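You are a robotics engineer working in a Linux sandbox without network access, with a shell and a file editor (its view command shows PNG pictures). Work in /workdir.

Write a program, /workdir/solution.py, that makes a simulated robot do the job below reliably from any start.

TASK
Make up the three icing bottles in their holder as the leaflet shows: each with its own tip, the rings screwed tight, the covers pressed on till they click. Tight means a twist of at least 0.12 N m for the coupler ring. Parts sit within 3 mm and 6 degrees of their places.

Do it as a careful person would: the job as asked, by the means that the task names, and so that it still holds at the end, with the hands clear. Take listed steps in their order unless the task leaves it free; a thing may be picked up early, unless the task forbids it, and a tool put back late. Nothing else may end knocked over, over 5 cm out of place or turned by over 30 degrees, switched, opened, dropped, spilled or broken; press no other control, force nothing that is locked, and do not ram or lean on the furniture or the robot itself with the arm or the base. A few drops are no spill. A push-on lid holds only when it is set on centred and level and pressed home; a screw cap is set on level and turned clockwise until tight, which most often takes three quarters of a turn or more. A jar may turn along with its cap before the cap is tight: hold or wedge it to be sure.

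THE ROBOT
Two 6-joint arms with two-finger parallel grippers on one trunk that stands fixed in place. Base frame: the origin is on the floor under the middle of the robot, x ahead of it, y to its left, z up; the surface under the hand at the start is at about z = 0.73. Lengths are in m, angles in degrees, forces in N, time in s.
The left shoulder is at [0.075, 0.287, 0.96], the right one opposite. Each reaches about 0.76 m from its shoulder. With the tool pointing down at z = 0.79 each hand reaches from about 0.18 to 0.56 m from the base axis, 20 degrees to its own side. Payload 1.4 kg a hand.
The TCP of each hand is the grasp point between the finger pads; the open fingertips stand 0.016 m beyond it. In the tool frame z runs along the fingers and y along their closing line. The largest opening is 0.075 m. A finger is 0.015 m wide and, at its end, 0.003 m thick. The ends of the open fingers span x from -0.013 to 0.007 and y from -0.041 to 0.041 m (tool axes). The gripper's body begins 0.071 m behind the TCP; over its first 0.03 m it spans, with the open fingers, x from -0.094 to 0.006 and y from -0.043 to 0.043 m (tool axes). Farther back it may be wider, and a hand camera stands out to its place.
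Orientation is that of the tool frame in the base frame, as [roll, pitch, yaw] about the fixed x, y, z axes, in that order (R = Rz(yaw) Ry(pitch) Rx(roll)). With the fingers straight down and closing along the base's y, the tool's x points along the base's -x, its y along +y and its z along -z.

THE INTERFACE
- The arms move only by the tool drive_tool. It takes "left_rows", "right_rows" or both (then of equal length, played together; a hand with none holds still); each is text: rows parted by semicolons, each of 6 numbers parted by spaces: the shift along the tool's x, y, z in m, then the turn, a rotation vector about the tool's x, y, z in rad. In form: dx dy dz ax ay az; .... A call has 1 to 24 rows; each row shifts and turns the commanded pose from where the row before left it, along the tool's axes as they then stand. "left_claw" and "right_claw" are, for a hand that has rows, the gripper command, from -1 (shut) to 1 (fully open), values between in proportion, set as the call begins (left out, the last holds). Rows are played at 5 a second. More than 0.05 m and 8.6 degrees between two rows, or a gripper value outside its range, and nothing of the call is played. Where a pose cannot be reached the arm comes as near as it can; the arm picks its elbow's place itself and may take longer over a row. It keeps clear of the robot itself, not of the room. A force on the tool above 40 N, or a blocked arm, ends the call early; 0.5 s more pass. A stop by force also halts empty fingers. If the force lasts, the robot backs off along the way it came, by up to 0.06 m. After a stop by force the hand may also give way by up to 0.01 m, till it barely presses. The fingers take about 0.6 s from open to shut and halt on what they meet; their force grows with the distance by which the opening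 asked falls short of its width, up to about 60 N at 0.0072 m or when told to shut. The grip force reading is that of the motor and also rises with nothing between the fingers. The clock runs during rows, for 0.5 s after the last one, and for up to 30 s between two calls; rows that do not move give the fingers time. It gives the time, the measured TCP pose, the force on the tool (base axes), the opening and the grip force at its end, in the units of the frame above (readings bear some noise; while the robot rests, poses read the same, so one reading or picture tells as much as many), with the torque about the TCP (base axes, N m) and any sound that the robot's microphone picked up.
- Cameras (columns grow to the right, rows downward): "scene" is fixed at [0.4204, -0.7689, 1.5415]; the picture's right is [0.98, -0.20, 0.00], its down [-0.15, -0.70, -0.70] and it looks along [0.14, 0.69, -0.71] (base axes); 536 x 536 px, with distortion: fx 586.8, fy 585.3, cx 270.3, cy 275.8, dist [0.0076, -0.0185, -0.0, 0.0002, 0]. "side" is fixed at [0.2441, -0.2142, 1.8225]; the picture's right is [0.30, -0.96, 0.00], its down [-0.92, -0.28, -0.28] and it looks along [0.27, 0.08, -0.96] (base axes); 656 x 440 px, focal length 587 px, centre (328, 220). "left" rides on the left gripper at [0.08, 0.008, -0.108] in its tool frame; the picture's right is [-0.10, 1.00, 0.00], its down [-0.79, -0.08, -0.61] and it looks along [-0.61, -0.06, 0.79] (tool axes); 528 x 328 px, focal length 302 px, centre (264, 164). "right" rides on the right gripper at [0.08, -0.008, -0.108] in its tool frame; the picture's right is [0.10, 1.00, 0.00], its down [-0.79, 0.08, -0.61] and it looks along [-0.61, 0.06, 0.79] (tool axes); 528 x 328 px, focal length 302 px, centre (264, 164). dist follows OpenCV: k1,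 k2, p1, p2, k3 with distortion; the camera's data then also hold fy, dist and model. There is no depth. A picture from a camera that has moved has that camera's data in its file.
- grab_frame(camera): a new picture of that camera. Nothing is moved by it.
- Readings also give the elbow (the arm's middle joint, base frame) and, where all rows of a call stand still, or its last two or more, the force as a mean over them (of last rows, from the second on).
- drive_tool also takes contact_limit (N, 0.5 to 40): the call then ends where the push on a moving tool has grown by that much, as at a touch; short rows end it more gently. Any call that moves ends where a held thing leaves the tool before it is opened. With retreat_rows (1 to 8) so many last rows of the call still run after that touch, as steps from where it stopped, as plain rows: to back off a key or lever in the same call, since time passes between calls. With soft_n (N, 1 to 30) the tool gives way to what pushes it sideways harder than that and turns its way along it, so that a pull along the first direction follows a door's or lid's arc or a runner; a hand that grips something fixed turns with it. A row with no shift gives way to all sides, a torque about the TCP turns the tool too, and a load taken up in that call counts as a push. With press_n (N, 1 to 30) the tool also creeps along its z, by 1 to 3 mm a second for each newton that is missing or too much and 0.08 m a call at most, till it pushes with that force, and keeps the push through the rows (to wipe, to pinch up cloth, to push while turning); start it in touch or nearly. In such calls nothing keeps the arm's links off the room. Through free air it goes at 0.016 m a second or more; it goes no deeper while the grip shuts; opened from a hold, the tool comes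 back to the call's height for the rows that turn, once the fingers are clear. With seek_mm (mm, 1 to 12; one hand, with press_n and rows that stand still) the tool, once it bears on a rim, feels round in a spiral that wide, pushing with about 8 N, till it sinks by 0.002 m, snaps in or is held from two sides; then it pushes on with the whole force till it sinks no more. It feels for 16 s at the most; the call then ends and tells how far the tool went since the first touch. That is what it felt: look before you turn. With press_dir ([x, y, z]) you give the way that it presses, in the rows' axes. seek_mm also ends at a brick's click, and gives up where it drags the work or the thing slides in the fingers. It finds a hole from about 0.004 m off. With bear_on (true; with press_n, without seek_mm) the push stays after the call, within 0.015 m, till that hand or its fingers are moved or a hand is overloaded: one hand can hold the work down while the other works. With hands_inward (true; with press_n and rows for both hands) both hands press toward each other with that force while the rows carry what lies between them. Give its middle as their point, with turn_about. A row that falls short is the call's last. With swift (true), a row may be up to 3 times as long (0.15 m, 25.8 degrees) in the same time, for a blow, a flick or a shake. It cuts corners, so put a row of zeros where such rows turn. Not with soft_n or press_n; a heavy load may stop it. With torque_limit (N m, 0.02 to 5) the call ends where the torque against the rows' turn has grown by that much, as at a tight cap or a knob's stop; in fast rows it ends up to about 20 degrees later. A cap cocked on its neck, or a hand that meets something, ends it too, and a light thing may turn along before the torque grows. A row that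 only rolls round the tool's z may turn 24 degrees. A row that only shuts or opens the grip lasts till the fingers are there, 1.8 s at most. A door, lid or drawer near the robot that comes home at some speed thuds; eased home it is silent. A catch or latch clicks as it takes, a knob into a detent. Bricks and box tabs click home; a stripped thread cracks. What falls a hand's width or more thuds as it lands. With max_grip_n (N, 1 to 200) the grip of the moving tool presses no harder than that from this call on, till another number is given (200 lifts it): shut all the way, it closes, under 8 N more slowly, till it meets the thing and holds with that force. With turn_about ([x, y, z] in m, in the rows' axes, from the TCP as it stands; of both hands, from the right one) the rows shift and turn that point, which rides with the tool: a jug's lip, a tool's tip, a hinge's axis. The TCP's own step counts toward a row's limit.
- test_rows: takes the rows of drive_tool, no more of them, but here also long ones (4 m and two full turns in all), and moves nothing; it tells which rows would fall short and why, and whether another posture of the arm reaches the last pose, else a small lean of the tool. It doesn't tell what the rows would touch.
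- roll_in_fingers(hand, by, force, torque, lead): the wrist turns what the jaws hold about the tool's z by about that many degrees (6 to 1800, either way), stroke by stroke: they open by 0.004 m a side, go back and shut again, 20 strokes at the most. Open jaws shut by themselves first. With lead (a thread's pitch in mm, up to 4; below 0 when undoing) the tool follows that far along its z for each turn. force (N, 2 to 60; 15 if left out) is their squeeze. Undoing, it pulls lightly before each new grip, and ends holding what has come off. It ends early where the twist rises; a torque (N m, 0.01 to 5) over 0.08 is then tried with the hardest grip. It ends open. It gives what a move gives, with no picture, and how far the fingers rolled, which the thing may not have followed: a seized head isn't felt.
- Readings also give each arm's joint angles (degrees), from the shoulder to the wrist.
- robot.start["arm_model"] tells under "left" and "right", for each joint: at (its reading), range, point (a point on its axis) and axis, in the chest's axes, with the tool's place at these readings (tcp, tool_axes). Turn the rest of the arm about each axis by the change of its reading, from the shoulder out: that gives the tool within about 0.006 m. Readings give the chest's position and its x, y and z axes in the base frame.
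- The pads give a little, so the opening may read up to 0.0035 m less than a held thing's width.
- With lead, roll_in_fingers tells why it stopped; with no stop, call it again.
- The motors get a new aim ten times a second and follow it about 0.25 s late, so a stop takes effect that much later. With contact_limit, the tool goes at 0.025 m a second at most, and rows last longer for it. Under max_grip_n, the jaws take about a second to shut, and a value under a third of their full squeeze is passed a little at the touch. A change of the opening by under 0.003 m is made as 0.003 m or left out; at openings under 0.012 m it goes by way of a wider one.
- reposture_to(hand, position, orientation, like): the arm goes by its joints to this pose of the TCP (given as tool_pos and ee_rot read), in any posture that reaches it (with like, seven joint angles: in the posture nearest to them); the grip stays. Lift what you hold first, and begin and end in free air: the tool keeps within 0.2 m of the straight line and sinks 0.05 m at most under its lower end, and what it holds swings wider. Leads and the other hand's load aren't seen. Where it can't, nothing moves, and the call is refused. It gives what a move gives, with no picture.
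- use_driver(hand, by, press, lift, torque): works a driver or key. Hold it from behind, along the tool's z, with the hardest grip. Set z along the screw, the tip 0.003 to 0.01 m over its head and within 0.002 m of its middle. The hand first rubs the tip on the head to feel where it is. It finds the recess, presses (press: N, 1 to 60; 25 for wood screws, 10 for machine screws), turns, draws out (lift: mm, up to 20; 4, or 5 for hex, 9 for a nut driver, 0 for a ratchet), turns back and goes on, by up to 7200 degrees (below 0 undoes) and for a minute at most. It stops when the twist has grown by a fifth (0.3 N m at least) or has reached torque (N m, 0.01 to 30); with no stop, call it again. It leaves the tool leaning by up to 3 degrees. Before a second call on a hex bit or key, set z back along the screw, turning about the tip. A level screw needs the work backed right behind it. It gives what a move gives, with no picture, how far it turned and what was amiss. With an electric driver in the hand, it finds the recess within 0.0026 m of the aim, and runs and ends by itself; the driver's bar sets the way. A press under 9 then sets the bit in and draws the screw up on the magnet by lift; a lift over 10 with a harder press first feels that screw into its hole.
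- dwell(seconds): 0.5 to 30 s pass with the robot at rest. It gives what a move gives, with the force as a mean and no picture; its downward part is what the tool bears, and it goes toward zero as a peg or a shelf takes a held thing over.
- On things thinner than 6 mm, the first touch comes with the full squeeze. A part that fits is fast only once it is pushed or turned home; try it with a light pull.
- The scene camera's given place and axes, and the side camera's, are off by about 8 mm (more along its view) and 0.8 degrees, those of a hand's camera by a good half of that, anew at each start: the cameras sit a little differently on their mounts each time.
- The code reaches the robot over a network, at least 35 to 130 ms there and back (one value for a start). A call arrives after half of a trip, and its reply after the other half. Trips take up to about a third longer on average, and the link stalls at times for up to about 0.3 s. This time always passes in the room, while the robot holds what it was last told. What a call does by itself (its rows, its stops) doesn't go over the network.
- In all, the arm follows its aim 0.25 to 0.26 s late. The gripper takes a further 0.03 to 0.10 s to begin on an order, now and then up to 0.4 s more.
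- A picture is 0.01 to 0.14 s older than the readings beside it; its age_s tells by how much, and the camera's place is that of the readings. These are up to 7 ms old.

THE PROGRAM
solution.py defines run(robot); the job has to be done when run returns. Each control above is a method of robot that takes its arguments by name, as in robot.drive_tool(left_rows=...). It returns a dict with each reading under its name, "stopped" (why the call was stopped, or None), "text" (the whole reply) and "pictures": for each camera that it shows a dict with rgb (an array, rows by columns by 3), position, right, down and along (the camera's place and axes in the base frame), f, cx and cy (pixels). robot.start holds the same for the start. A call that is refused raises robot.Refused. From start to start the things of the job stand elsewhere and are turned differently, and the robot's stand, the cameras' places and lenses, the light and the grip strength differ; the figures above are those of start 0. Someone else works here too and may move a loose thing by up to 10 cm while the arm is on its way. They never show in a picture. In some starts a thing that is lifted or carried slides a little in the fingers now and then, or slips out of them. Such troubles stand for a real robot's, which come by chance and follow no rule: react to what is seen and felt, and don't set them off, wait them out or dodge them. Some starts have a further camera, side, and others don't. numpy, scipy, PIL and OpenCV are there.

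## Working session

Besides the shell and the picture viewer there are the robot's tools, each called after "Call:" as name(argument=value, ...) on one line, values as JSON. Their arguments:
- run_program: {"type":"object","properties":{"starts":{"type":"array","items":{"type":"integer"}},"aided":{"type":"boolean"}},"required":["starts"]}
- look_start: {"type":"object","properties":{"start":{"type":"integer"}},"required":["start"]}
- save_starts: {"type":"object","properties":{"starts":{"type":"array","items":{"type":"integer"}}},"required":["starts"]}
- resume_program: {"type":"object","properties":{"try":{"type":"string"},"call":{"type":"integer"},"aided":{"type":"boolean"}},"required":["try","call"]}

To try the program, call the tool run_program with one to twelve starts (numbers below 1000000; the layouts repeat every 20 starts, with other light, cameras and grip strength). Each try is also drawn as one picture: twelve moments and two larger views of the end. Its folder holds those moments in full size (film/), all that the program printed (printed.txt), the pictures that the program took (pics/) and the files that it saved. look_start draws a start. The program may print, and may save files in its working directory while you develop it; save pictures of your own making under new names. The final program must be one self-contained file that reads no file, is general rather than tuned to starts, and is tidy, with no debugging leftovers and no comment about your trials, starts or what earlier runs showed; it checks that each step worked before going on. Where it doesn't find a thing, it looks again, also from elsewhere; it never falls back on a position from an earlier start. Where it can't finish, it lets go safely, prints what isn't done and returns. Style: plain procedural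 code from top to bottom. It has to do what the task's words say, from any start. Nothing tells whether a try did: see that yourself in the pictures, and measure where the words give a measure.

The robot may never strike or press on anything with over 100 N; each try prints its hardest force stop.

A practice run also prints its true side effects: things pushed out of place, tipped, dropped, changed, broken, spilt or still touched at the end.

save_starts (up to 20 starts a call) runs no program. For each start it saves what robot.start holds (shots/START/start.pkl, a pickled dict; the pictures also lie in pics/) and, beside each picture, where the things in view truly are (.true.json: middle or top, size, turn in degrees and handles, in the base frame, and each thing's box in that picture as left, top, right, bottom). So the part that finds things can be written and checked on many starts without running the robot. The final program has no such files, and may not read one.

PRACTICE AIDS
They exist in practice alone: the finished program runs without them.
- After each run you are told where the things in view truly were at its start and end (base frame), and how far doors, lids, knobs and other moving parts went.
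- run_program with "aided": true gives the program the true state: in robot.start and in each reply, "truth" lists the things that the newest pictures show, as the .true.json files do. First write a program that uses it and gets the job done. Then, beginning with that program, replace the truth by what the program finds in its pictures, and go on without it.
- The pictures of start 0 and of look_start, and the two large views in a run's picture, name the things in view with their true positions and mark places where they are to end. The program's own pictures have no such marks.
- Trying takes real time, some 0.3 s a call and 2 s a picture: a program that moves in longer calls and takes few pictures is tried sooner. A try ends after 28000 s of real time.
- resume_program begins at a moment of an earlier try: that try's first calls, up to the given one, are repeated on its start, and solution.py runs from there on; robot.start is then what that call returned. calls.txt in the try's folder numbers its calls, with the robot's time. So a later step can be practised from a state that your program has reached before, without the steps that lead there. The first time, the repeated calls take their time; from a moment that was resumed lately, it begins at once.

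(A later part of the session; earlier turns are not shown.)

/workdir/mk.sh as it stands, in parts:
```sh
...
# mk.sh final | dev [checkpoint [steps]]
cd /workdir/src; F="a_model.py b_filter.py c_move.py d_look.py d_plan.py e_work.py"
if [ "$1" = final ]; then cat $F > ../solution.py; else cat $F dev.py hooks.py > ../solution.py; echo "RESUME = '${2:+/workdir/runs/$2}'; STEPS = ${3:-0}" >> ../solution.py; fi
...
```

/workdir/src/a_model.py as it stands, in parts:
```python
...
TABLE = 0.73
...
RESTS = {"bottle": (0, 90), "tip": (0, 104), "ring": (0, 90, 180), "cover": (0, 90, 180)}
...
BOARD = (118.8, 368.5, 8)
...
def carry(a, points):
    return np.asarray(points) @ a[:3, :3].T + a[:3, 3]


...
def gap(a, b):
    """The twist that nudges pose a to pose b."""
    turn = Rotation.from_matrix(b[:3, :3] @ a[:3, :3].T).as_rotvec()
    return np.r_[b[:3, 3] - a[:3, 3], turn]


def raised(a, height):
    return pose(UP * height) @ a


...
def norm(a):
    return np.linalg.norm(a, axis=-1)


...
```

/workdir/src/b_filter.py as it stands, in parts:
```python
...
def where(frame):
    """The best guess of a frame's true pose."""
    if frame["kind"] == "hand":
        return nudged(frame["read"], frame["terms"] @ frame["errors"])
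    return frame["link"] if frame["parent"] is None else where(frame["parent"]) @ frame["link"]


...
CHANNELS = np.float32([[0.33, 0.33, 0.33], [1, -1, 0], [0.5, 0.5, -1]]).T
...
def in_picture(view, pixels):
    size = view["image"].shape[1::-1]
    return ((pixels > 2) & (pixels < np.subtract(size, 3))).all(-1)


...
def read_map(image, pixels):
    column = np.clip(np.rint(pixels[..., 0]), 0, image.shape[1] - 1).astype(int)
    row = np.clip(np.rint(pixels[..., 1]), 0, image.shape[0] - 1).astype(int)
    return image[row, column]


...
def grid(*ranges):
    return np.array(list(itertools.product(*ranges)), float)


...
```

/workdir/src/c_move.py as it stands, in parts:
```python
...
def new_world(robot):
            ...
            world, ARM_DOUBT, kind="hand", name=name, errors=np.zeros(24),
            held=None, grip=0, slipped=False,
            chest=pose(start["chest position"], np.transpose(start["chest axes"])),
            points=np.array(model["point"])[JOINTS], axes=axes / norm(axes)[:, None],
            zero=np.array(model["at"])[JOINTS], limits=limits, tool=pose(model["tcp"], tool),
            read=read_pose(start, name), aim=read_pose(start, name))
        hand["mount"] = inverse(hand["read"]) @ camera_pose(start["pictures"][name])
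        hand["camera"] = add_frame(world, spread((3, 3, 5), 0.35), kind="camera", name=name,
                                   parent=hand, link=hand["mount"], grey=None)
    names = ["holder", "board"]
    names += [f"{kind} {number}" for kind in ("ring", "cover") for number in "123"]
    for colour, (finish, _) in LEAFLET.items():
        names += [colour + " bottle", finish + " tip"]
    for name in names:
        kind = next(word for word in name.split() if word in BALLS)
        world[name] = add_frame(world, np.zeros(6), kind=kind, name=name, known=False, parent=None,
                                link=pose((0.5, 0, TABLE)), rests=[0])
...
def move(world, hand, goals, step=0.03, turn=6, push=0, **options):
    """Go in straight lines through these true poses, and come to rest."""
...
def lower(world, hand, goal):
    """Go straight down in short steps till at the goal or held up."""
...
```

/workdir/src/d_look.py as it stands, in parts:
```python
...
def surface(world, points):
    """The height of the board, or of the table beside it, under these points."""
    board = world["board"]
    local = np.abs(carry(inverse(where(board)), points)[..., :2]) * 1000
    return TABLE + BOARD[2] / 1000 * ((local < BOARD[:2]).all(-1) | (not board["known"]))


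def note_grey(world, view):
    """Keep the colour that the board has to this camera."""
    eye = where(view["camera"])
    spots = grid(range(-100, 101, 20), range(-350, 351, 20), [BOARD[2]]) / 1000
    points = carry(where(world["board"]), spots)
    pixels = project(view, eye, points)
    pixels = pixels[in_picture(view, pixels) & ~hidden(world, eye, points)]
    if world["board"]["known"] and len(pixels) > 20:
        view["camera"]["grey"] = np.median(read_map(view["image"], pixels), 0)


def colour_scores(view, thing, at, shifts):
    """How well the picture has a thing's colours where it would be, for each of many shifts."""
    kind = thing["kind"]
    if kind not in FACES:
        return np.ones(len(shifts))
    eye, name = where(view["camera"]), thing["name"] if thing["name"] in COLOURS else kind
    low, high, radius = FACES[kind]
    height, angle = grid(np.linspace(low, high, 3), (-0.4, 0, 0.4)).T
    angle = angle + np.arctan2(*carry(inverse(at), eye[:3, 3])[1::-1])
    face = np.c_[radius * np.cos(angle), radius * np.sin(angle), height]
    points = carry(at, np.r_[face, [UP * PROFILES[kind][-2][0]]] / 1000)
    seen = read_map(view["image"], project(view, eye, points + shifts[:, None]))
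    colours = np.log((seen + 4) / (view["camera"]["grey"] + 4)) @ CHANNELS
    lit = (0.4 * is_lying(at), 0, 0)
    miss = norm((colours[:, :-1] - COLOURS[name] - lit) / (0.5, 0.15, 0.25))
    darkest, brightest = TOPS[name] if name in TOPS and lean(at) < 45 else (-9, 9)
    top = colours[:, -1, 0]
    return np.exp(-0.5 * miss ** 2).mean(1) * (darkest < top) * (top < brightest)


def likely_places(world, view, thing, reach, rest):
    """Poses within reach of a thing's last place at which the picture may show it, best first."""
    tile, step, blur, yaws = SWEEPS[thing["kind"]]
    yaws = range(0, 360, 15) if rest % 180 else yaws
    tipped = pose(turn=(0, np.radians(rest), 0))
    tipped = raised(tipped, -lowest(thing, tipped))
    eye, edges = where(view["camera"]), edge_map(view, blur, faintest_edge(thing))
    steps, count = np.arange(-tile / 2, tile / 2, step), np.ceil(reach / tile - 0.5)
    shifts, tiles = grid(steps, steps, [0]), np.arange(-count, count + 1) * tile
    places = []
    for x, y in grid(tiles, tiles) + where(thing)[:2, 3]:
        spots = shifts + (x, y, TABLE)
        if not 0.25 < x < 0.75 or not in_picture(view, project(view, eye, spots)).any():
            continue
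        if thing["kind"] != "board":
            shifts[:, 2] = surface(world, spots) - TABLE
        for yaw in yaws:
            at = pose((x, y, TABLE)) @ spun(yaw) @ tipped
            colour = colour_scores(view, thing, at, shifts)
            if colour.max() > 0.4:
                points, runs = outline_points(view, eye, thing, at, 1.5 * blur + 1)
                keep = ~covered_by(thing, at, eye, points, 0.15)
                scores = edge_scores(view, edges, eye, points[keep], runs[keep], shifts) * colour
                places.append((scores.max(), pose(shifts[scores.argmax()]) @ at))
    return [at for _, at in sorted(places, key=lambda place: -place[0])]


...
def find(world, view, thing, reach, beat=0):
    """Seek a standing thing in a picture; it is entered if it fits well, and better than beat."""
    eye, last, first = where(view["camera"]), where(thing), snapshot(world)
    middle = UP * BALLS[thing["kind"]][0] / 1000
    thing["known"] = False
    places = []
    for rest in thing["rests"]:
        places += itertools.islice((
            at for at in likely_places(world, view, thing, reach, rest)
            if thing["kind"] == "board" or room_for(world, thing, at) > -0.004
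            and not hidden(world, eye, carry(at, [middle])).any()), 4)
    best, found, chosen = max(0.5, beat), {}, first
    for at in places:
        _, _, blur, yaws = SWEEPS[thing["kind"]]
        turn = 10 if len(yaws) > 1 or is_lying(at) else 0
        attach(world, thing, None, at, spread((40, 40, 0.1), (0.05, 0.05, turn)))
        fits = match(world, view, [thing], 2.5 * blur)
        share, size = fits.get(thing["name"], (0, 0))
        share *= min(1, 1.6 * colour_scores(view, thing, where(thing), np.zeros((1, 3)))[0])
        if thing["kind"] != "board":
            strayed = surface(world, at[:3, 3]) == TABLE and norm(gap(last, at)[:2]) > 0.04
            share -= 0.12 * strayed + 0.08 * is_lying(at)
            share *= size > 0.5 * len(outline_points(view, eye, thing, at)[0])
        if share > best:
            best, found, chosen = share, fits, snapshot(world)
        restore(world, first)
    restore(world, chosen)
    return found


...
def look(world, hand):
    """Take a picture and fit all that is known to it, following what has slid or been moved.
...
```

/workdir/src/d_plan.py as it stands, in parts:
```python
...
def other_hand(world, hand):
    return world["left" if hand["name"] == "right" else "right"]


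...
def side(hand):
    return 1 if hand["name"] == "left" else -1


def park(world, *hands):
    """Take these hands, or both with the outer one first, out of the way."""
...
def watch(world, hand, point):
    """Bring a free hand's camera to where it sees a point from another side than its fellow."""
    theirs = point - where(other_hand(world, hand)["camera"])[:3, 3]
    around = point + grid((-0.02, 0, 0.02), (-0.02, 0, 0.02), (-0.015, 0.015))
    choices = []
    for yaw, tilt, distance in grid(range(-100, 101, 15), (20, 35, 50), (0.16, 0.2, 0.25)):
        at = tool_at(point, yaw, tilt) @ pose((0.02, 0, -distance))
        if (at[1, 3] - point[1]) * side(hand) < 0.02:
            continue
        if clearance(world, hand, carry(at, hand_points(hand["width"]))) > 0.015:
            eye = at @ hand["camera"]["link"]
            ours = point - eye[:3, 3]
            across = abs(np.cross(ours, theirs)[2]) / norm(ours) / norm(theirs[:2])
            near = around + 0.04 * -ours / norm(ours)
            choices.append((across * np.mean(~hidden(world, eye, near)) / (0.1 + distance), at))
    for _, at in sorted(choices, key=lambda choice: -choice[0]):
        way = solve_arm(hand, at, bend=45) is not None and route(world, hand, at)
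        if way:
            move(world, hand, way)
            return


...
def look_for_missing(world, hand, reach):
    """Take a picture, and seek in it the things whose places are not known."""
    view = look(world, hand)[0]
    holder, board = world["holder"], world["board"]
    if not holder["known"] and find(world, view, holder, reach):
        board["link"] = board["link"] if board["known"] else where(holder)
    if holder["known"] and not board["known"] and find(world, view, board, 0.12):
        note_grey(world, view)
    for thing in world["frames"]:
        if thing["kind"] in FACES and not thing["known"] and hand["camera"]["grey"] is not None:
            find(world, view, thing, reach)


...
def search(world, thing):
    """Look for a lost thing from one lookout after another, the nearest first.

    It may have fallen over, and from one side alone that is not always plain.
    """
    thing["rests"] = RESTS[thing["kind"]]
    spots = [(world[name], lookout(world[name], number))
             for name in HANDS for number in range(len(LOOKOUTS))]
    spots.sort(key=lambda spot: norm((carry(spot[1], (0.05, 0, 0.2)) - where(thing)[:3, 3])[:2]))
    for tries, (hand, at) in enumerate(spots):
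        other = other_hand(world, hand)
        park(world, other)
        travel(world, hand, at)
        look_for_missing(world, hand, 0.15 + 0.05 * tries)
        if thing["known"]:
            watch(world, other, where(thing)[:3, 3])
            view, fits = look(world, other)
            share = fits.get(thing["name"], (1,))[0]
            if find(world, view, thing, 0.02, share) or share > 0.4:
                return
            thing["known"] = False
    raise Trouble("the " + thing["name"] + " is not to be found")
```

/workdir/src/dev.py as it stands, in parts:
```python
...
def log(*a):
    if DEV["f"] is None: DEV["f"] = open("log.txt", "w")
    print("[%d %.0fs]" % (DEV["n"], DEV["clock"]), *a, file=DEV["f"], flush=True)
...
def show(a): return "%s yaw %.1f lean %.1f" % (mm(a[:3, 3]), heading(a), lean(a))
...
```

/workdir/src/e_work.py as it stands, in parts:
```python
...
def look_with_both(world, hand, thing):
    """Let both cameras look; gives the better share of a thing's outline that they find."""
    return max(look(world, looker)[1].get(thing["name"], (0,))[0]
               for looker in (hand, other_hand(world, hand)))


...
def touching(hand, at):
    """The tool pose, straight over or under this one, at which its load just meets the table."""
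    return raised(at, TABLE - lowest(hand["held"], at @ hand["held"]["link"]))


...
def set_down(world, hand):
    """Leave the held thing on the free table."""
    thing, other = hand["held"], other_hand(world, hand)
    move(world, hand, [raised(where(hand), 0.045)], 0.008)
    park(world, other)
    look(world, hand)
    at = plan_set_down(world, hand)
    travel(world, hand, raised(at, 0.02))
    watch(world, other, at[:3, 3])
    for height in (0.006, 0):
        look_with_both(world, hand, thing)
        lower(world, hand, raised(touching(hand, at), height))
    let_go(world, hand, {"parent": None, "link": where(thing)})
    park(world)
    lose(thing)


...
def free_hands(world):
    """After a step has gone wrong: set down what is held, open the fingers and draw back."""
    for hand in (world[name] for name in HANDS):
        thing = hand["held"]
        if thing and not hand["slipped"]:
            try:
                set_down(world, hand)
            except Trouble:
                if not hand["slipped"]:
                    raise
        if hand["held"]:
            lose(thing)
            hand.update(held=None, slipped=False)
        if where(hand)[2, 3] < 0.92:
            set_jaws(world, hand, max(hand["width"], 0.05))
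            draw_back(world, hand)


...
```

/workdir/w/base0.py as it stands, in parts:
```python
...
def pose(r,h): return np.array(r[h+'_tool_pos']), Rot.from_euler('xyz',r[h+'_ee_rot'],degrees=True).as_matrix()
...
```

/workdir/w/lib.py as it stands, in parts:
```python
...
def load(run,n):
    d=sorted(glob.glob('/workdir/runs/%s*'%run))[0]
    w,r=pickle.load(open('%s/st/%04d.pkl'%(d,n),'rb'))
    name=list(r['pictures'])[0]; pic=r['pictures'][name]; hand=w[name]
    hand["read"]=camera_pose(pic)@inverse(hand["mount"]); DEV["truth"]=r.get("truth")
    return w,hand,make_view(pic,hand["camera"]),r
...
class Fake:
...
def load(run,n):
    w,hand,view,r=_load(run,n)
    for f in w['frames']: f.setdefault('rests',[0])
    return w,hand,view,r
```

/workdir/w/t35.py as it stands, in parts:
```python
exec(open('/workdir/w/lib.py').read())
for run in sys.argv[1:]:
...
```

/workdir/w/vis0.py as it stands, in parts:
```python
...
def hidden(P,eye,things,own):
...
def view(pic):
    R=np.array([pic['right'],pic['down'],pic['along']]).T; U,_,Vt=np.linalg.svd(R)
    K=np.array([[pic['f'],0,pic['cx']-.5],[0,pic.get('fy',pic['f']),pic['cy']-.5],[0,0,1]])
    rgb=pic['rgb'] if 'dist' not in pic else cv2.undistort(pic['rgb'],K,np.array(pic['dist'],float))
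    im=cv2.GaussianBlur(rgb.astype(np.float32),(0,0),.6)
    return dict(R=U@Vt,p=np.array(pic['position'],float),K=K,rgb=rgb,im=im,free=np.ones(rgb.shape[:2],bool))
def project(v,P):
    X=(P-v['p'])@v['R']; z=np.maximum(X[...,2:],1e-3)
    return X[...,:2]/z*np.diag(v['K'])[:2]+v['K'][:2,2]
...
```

```bash
cd /workdir && cat > w/ed.py <<'E'
def sub(f,a,b):
    s=open('/workdir/src/'+f).read(); assert s.count(a)==1,(f,a,s.count(a)); open('/workdir/src/'+f,'w').write(s.replace(a,b))
def cut(f,a,b,new=''):
    s=open('/workdir/src/'+f).read(); i=s.index(a); j=s.index(b,i); open('/workdir/src/'+f,'w').write(s[:i]+new+s[j:])
E
python3 - <<'E'
exec(open('/workdir/w/ed.py').read())
cut('d_look.py','def note_grey','    """How well the picture has','''def note_backgrounds(world, view):
    """Keep the colours that the board and the table before it have to this camera."""
    eye = where(view["camera"])
    for name, depths in (("board", range(-100, 101, 20)), ("table", range(-220, -139, 10))):
        spots = grid(depths, range(-350, 351, 20), [BOARD[2]]) / 1000
        points = carry(where(world["board"]), spots)
        pixels = project(view, eye, points)
        pixels = pixels[in_picture(view, pixels) & ~hidden(world, eye, points)]
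        if world["board"]["known"] and len(pixels) > 20:
            view["camera"]["colours"][name] = np.median(read_map(view["image"], pixels), 0)


def colour_scores(world, view, thing, at, shifts):
''')
sub('d_look.py','''    colours = np.log((seen + 4) / (view["camera"]["grey"] + 4)) @ CHANNELS
''','''    board, table = view["camera"]["colours"]["board"], view["camera"]["colours"].get("table")
    tinted = (surface(world, at[:3, 3] + shifts) == TABLE) & (kind == "tip")  # metal mirrors it
    white = np.where(tinted[:, None, None], board if table is None else table, board)
    colours = np.log((seen + 4) / (white + 4)) @ CHANNELS
''')
sub('d_look.py','colour = colour_scores(view, thing, at, shifts)','colour = colour_scores(world, view, thing, at, shifts)')
sub('d_look.py','''        share *= min(1, 1.6 * colour_scores(view, thing, where(thing), np.zeros((1, 3)))[0])
''','''        share *= min(1, 1.6 * colour_scores(world, view, thing, where(thing), np.zeros((1, 3)))[0])
''')
sub('d_look.py','    note_grey(world, view)\n','    note_backgrounds(world, view)\n')
sub('d_plan.py','        note_grey(world, view)\n','        note_backgrounds(world, view)\n')
sub('d_plan.py','hand["camera"]["grey"] is not None:','"board" in hand["camera"]["colours"]:')
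sub('c_move.py','grey=None)','colours={})')
sub('d_plan.py','if (at[1, 3] - point[1]) * side(hand) < 0.02:','if (at[1, 3] - point[1]) * side(hand) < 0.02 or at[0, 3] < 0.27:')
sub('d_plan.py','''    spots.sort(key=lambda spot: norm((carry(spot[1], (0.05, 0, 0.2)) - where(thing)[:3, 3])[:2]))
''','''    spots.sort(key=lambda spot: norm(gap(spot[1] @ pose((-0.08, 0, 0.25)), where(thing))[:2]))
''')
sub('e_work.py','''    thing, other = hand["held"], other_hand(world, hand)
    move(world, hand, [raised(where(hand), 0.045)], 0.008)
    park(world, other)
''','''    thing = hand["held"]
    move(world, hand, [raised(where(hand), 0.045)], 0.008)
    park(world, other_hand(world, hand))
''')
sub('e_work.py','''    watch(world, other, at[:3, 3])
    for height in (0.006, 0):
        look_with_both(world, hand, thing)
        lower(world, hand, raised(touching(hand, at), height))
''','''    look(world, hand)
    lower(world, hand, raised(touching(hand, at), -0.001))
''')
E
grep -n "grey" src/[a-e]_*.py; sed -n 1,125p src/d_look.py
```

```text
# ---------------------------------------------------------------- finding things

# Colours against the board's, in logarithms: brightness, red over green, and both over blue.
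COLOURS = {"pink bottle": (0, 0.52, 0.15), "green bottle": (-0.1, -0.23, 0.63),
           "yellow bottle": (0.05, 0.19, 1.04), "black tip": (-1.5, 0, -0.03),
           "silver tip": (-0.05, 0.08, 0.12), "gold tip": (-0.4, 0.24, 0.85),
           "ring": (0.3, 0.05, 0.07), "cover": (-0.25, -0.5, -0.64)}
# Where each kind shows its colour: lowest and highest point, and radius (mm).
FACES = {"bottle": (20, 60, 22), "tip": (8, 26, 9), "ring": (6, 14, 18), "cover": (6, 16, 10)}
# How bright the middle of an upright thing's top looks, at the least and at the most.
TOPS = {"silver tip": (-9, -0.5), "ring": (-9, 0.2), "cover": (-0.3, 9)}
# How each kind is sought: the side of a tile and the step in it (m), the blur (px), and its yaws.
SWEEPS = {"board": (0.24, 0.008, 2, range(-30, 31, 2)),
          "holder": (0.12, 0.008, 3, range(-50, 51, 10)),
          "bottle": (0.06, 0.003, 2, range(-45, 45, 15)), "tip": (0.04, 0.0016, 1, [0]),
          "ring": (0.04, 0.002, 1.2, [0]), "cover": (0.04, 0.002, 1.2, [0])}


def surface(world, points):
    """The height of the board, or of the table beside it, under these points."""
    board = world["board"]
    local = np.abs(carry(inverse(where(board)), points)[..., :2]) * 1000
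    return TABLE + BOARD[2] / 1000 * ((local < BOARD[:2]).all(-1) | (not board["known"]))


def note_backgrounds(world, view):
    """Keep the colours that the board and the table before it have to this camera."""
    eye = where(view["camera"])
    for name, depths in (("board", range(-100, 101, 20)), ("table", range(-220, -139, 10))):
        spots = grid(depths, range(-350, 351, 20), [BOARD[2]]) / 1000
        points = carry(where(world["board"]), spots)
        pixels = project(view, eye, points)
        pixels = pixels[in_picture(view, pixels) & ~hidden(world, eye, points)]
        if world["board"]["known"] and len(pixels) > 20:
            view["camera"]["colours"][name] = np.median(read_map(view["image"], pixels), 0)


def colour_scores(world, view, thing, at, shifts):
    """How well the picture has a thing's colours where it would be, for each of many shifts."""
    kind = thing["kind"]
    if kind not in FACES:
        return np.ones(len(shifts))
    eye, name = where(view["camera"]), thing["name"] if thing["name"] in COLOURS else kind
    low, high, radius = FACES[kind]
    height, angle = grid(np.linspace(low, high, 3), (-0.4, 0, 0.4)).T
    angle = angle + np.arctan2(*carry(inverse(at), eye[:3, 3])[1::-1])
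    face = np.c_[radius * np.cos(angle), radius * np.sin(angle), height]
    points = carry(at, np.r_[face, [UP * PROFILES[kind][-2][0]]] / 1000)
    seen = read_map(view["image"], project(view, eye, points + shifts[:, None]))
    board, table = view["camera"]["colours"]["board"], view["camera"]["colours"].get("table")
    tinted = (surface(world, at[:3, 3] + shifts) == TABLE) & (kind == "tip")  # metal mirrors it
    white = np.where(tinted[:, None, None], board if table is None else table, board)
    colours = np.log((seen + 4) / (white + 4)) @ CHANNELS
    lit = (0.4 * is_lying(at), 0, 0)
    miss = norm((colours[:, :-1] - COLOURS[name] - lit) / (0.5, 0.15, 0.25))
    darkest, brightest = TOPS[name] if name in TOPS and lean(at) < 45 else (-9, 9)
    top = colours[:, -1, 0]
    return np.exp(-0.5 * miss ** 2).mean(1) * (darkest < top) * (top < brightest)


def likely_places(world, view, thing, reach, rest):
    """Poses within reach of a thing's last place at which the picture may show it, best first."""
    tile, step, blur, yaws = SWEEPS[thing["kind"]]
    yaws = range(0, 360, 15) if rest % 180 else yaws
    tipped = pose(turn=(0, np.radians(rest), 0))
    tipped = raised(tipped, -lowest(thing, tipped))
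    eye, edges = where(view["camera"]), edge_map(view, blur, faintest_edge(thing))
    steps, count = np.arange(-tile / 2, tile / 2, step), np.ceil(reach / tile - 0.5)
    shifts, tiles = grid(steps, steps, [0]), np.arange(-count, count + 1) * tile
    places = []
    for x, y in grid(tiles, tiles) + where(thing)[:2, 3]:
        spots = shifts + (x, y, TABLE)
        if not 0.25 < x < 0.75 or not in_picture(view, project(view, eye, spots)).any():
            continue
        if thing["kind"] != "board":
            shifts[:, 2] = surface(world, spots) - TABLE
        for yaw in yaws:
            at = pose((x, y, TABLE)) @ spun(yaw) @ tipped
            colour = colour_scores(world, view, thing, at, shifts)
            if colour.max() > 0.4:
                points, runs = outline_points(view, eye, thing, at, 1.5 * blur + 1)
                keep = ~covered_by(thing, at, eye, points, 0.15)
                scores = edge_scores(view, edges, eye, points[keep], runs[keep], shifts) * colour
                places.append((scores.max(), pose(shifts[scores.argmax()]) @ at))
    return [at for _, at in sorted(places, key=lambda place: -place[0])]


def room_for(world, thing, at):
    """How far a thing that stood at this pose would stay from the others (m)."""
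    gaps = [-depth_inside(other, carry(inverse(where(other)) @ at, UP * 0.008) * 1000)
            for other in standing_things(world)
            if other["parent"] is None and other is not thing and other["kind"] != "board"]
    return (min(gaps, default=1000) - RADII[thing["kind"]]) / 1000


def find(world, view, thing, reach, beat=0):
    """Seek a standing thing in a picture; it is entered if it fits well, and better than beat."""
    eye, last, first = where(view["camera"]), where(thing), snapshot(world)
    middle = UP * BALLS[thing["kind"]][0] / 1000
    thing["known"] = False
    places = []
    for rest in thing["rests"]:
        places += itertools.islice((
            at for at in likely_places(world, view, thing, reach, rest)
            if thing["kind"] == "board" or room_for(world, thing, at) > -0.004
            and not hidden(world, eye, carry(at, [middle])).any()), 4)
    best, found, chosen = max(0.5, beat), {}, first
    for at in places:
        _, _, blur, yaws = SWEEPS[thing["kind"]]
        turn = 10 if len(yaws) > 1 or is_lying(at) else 0
        attach(world, thing, None, at, spread((40, 40, 0.1), (0.05, 0.05, turn)))
        fits = match(world, view, [thing], 2.5 * blur)
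        share, size = fits.get(thing["name"], (0, 0))
        share *= min(1, 1.6 * colour_scores(world, view, thing, where(thing), np.zeros((1, 3)))[0])
        if thing["kind"] != "board":
            strayed = surface(world, at[:3, 3]) == TABLE and norm(gap(last, at)[:2]) > 0.04
            share -= 0.12 * strayed + 0.08 * is_lying(at)
            share *= size > 0.5 * len(outline_points(view, eye, thing, at)[0])
        if share > best:
            best, found, chosen = share, fits, snapshot(world)
        restore(world, first)
    restore(world, chosen)
    return found
```

```bash
cd /workdir && python3 - <<'E'
exec(open('/workdir/w/ed.py').read())
sub('d_look.py','''    board, table = view["camera"]["colours"]["board"], view["camera"]["colours"].get("table")
    tinted = (surface(world, at[:3, 3] + shifts) == TABLE) & (kind == "tip")  # metal mirrors it
    white = np.where(tinted[:, None, None], board if table is None else table, board)
''','''    white = view["camera"]["colours"]["board"]
    if kind == "tip":  # metal mirrors what it stands on
        on_table = surface(world, at[:3, 3] + shifts)[:, None, None] == TABLE
        white = np.where(on_table, view["camera"]["colours"].get("table", white), white)
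''')
s=open('w/lib.py').read()
s=s.replace("    for f in w['frames']: f.setdefault('rests',[0])\n","    for f in w['frames']:\n        f.setdefault('rests',[0])\n        if f['kind']=='camera': f.setdefault('colours',{} if f.get('grey') is None else {'board':f['grey']})\n")
open('w/lib.py','w').write(s)
E
cat > w/t36.py <<'E'
exec(open('/workdir/w/lib.py').read())
for run,name,a,b in (('039_start413','black tip',244,275),('039_start412','gold tip',410,444),('039_start412','silver tip',214,236),('039_start412','silver tip',280,291),('039_start411','silver tip',228,248),('039_start410','black tip',181,194)):
    d=sorted(glob.glob('/workdir/runs/%s*'%run))[0]
    for n in sorted(int(f[-8:-4]) for f in glob.glob(d+'/st/*.pkl')):
        if not a<=n<=b: continue
        w,hand,view,r=load(run,n); thing=w[name]; thing['known']=False; thing['rests']=RESTS['tip']
        if hand['held']: continue
        w['robot']=Fake(); w['robot'].reply=r; look(w,hand)
        T=[t for t in r['truth'] if name.split()[0] in t['name'] and 'piping' in t['name']]
        inside=T and in_picture(view,project(view,where(hand['camera']),np.array([T[0]['centre']]))[0])
        f=find(w,view,thing,0.2)
        if inside or f: print(run,n,hand['name'][0],name,'in' if inside else 'out',T and (T[0]['centre'],T[0]['tilt']),f and '%.2f %s'%(f[name][0],show(where(thing))),flush=True)
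E
time python3 w/t36.py
```

```text
039_start413 248 r black tip in ([0.32, -0.152, 0.751], 0) 0.76 [ 319.  -147.9  730. ] yaw 0.0 lean 0.0
039_start413 252 r black tip in ([0.32, -0.152, 0.751], 0) 0.81 [ 318.6 -147.5  730. ] yaw 0.0 lean 0.0
039_start413 265 l black tip in ([0.32, -0.152, 0.751], 0) 0.84 [ 318.7 -148.5  730. ] yaw 0.0 lean 0.0
039_start413 269 l black tip in ([0.32, -0.152, 0.751], 0) 0.86 [ 318.5 -148.2  730. ] yaw -0.0 lean 0.0
039_start412 417 r gold tip in ([0.32, -0.152, 0.751], 0) 0.73 [ 322.4 -150.9  730. ] yaw -0.0 lean 0.0
039_start412 421 r gold tip in ([0.32, -0.152, 0.751], 0) 0.79 [ 322.2 -150.3  730. ] yaw -0.0 lean 0.0
039_start412 434 l gold tip in ([0.32, -0.152, 0.751], 0) 0.78 [ 322.4 -151.2  730. ] yaw 0.0 lean 0.0
039_start412 438 l gold tip in ([0.32, -0.152, 0.751], 0) 0.81 [ 322.2 -150.9  730. ] yaw 0.0 lean 0.0
039_start412 234 r silver tip in ([0.37, -0.115, 0.739], 103) {}
039_start412 236 l silver tip in ([0.37, -0.115, 0.739], 103) {}
039_start412 289 r silver tip in ([0.32, -0.156, 0.751], 0) 0.75 [ 321.8 -155.3  730. ] yaw 0.0 lean 0.0
039_start412 291 l silver tip in ([0.32, -0.156, 0.751], 0) 0.90 [ 321.6 -158.   730. ] yaw 0.0 lean 0.0
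039_start411 238 r silver tip in ([0.408, -0.173, 0.747], 103) 0.77 [ 422.9 -165.3  752. ] yaw -156.1 lean 104.0
039_start411 243 l silver tip out ([0.408, -0.173, 0.747], 103) 0.63 [ 605.8 -265.8  752. ] yaw 57.1 lean 104.0
039_start411 246 r silver tip in ([0.408, -0.173, 0.747], 103) 0.84 [ 422.1 -165.8  752. ] yaw -158.0 lean 104.0
039_start411 248 l silver tip in ([0.408, -0.173, 0.747], 103) 0.63 [ 422.8 -165.9  752. ] yaw -157.3 lean 104.0
039_start410 184 r black tip in ([0.467, -0.143, 0.747], 104) {}
039_start410 188 r black tip in ([0.467, -0.143, 0.747], 104) {}
039_start410 190 r black tip in ([0.467, -0.143, 0.747], 104) {}
039_start410 192 r black tip in ([0.467, -0.143, 0.747], 104) 0.92 [ 487.4 -140.5  752. ] yaw -171.4 lean 104.0
039_start410 194 l black tip in ([0.467, -0.143, 0.747], 104) 0.76 [ 487.5 -140.3  752. ] yaw -170.7 lean 104.0
real	6m35.486s
user	7m4.007s
sys	0m0.541s
```

```bash
cd /workdir; ls; wc -l src/*; cat mk.sh; ls runs | tail -20; df -h /workdir | tail -1
```

```text
__pycache__
mk.sh
old
pics
runs
shots
solution.py
src
start0
w
  194 src/a_model.py
  358 src/b_filter.py
  163 src/c_move.py
  187 src/d_look.py
  193 src/d_plan.py
   49 src/dev.py
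  451 src/e_work.py
   24 src/exp1.py
   81 src/exp2.py
   15 src/exp3.py
   79 src/hooks.py
   34 src/inject.py
    9 src/run1.py
   17 src/run2.py
    7 src/run3.py
   31 src/run4.py
   14 src/run5.py
   19 src/run6.py
   17 src/run7.py
 1942 total
#!/bin/bash
# mk.sh final | dev [checkpoint [steps]]
cd /workdir/src; F="a_model.py b_filter.py c_move.py d_look.py d_plan.py e_work.py"
if [ "$1" = final ]; then cat $F > ../solution.py; else cat $F dev.py hooks.py > ../solution.py; echo "RESUME = '${2:+/workdir/runs/$2}'; STEPS = ${3:-0}" >> ../solution.py; fi
python3 -m py_compile ../solution.py && python3 -m pyflakes ../solution.py 2>/dev/null | head
034_start321
035_start321
036_start212
036_start321
036_start400
036_start401
036_start402
036_start403
036_start404
036_start405
036_start406
036_start407
036_start408
036_start409
037_start321
038_start212
039_start410
039_start411
039_start412
039_start413
/dev/vda        252G  2.6G   79G   4% /
```

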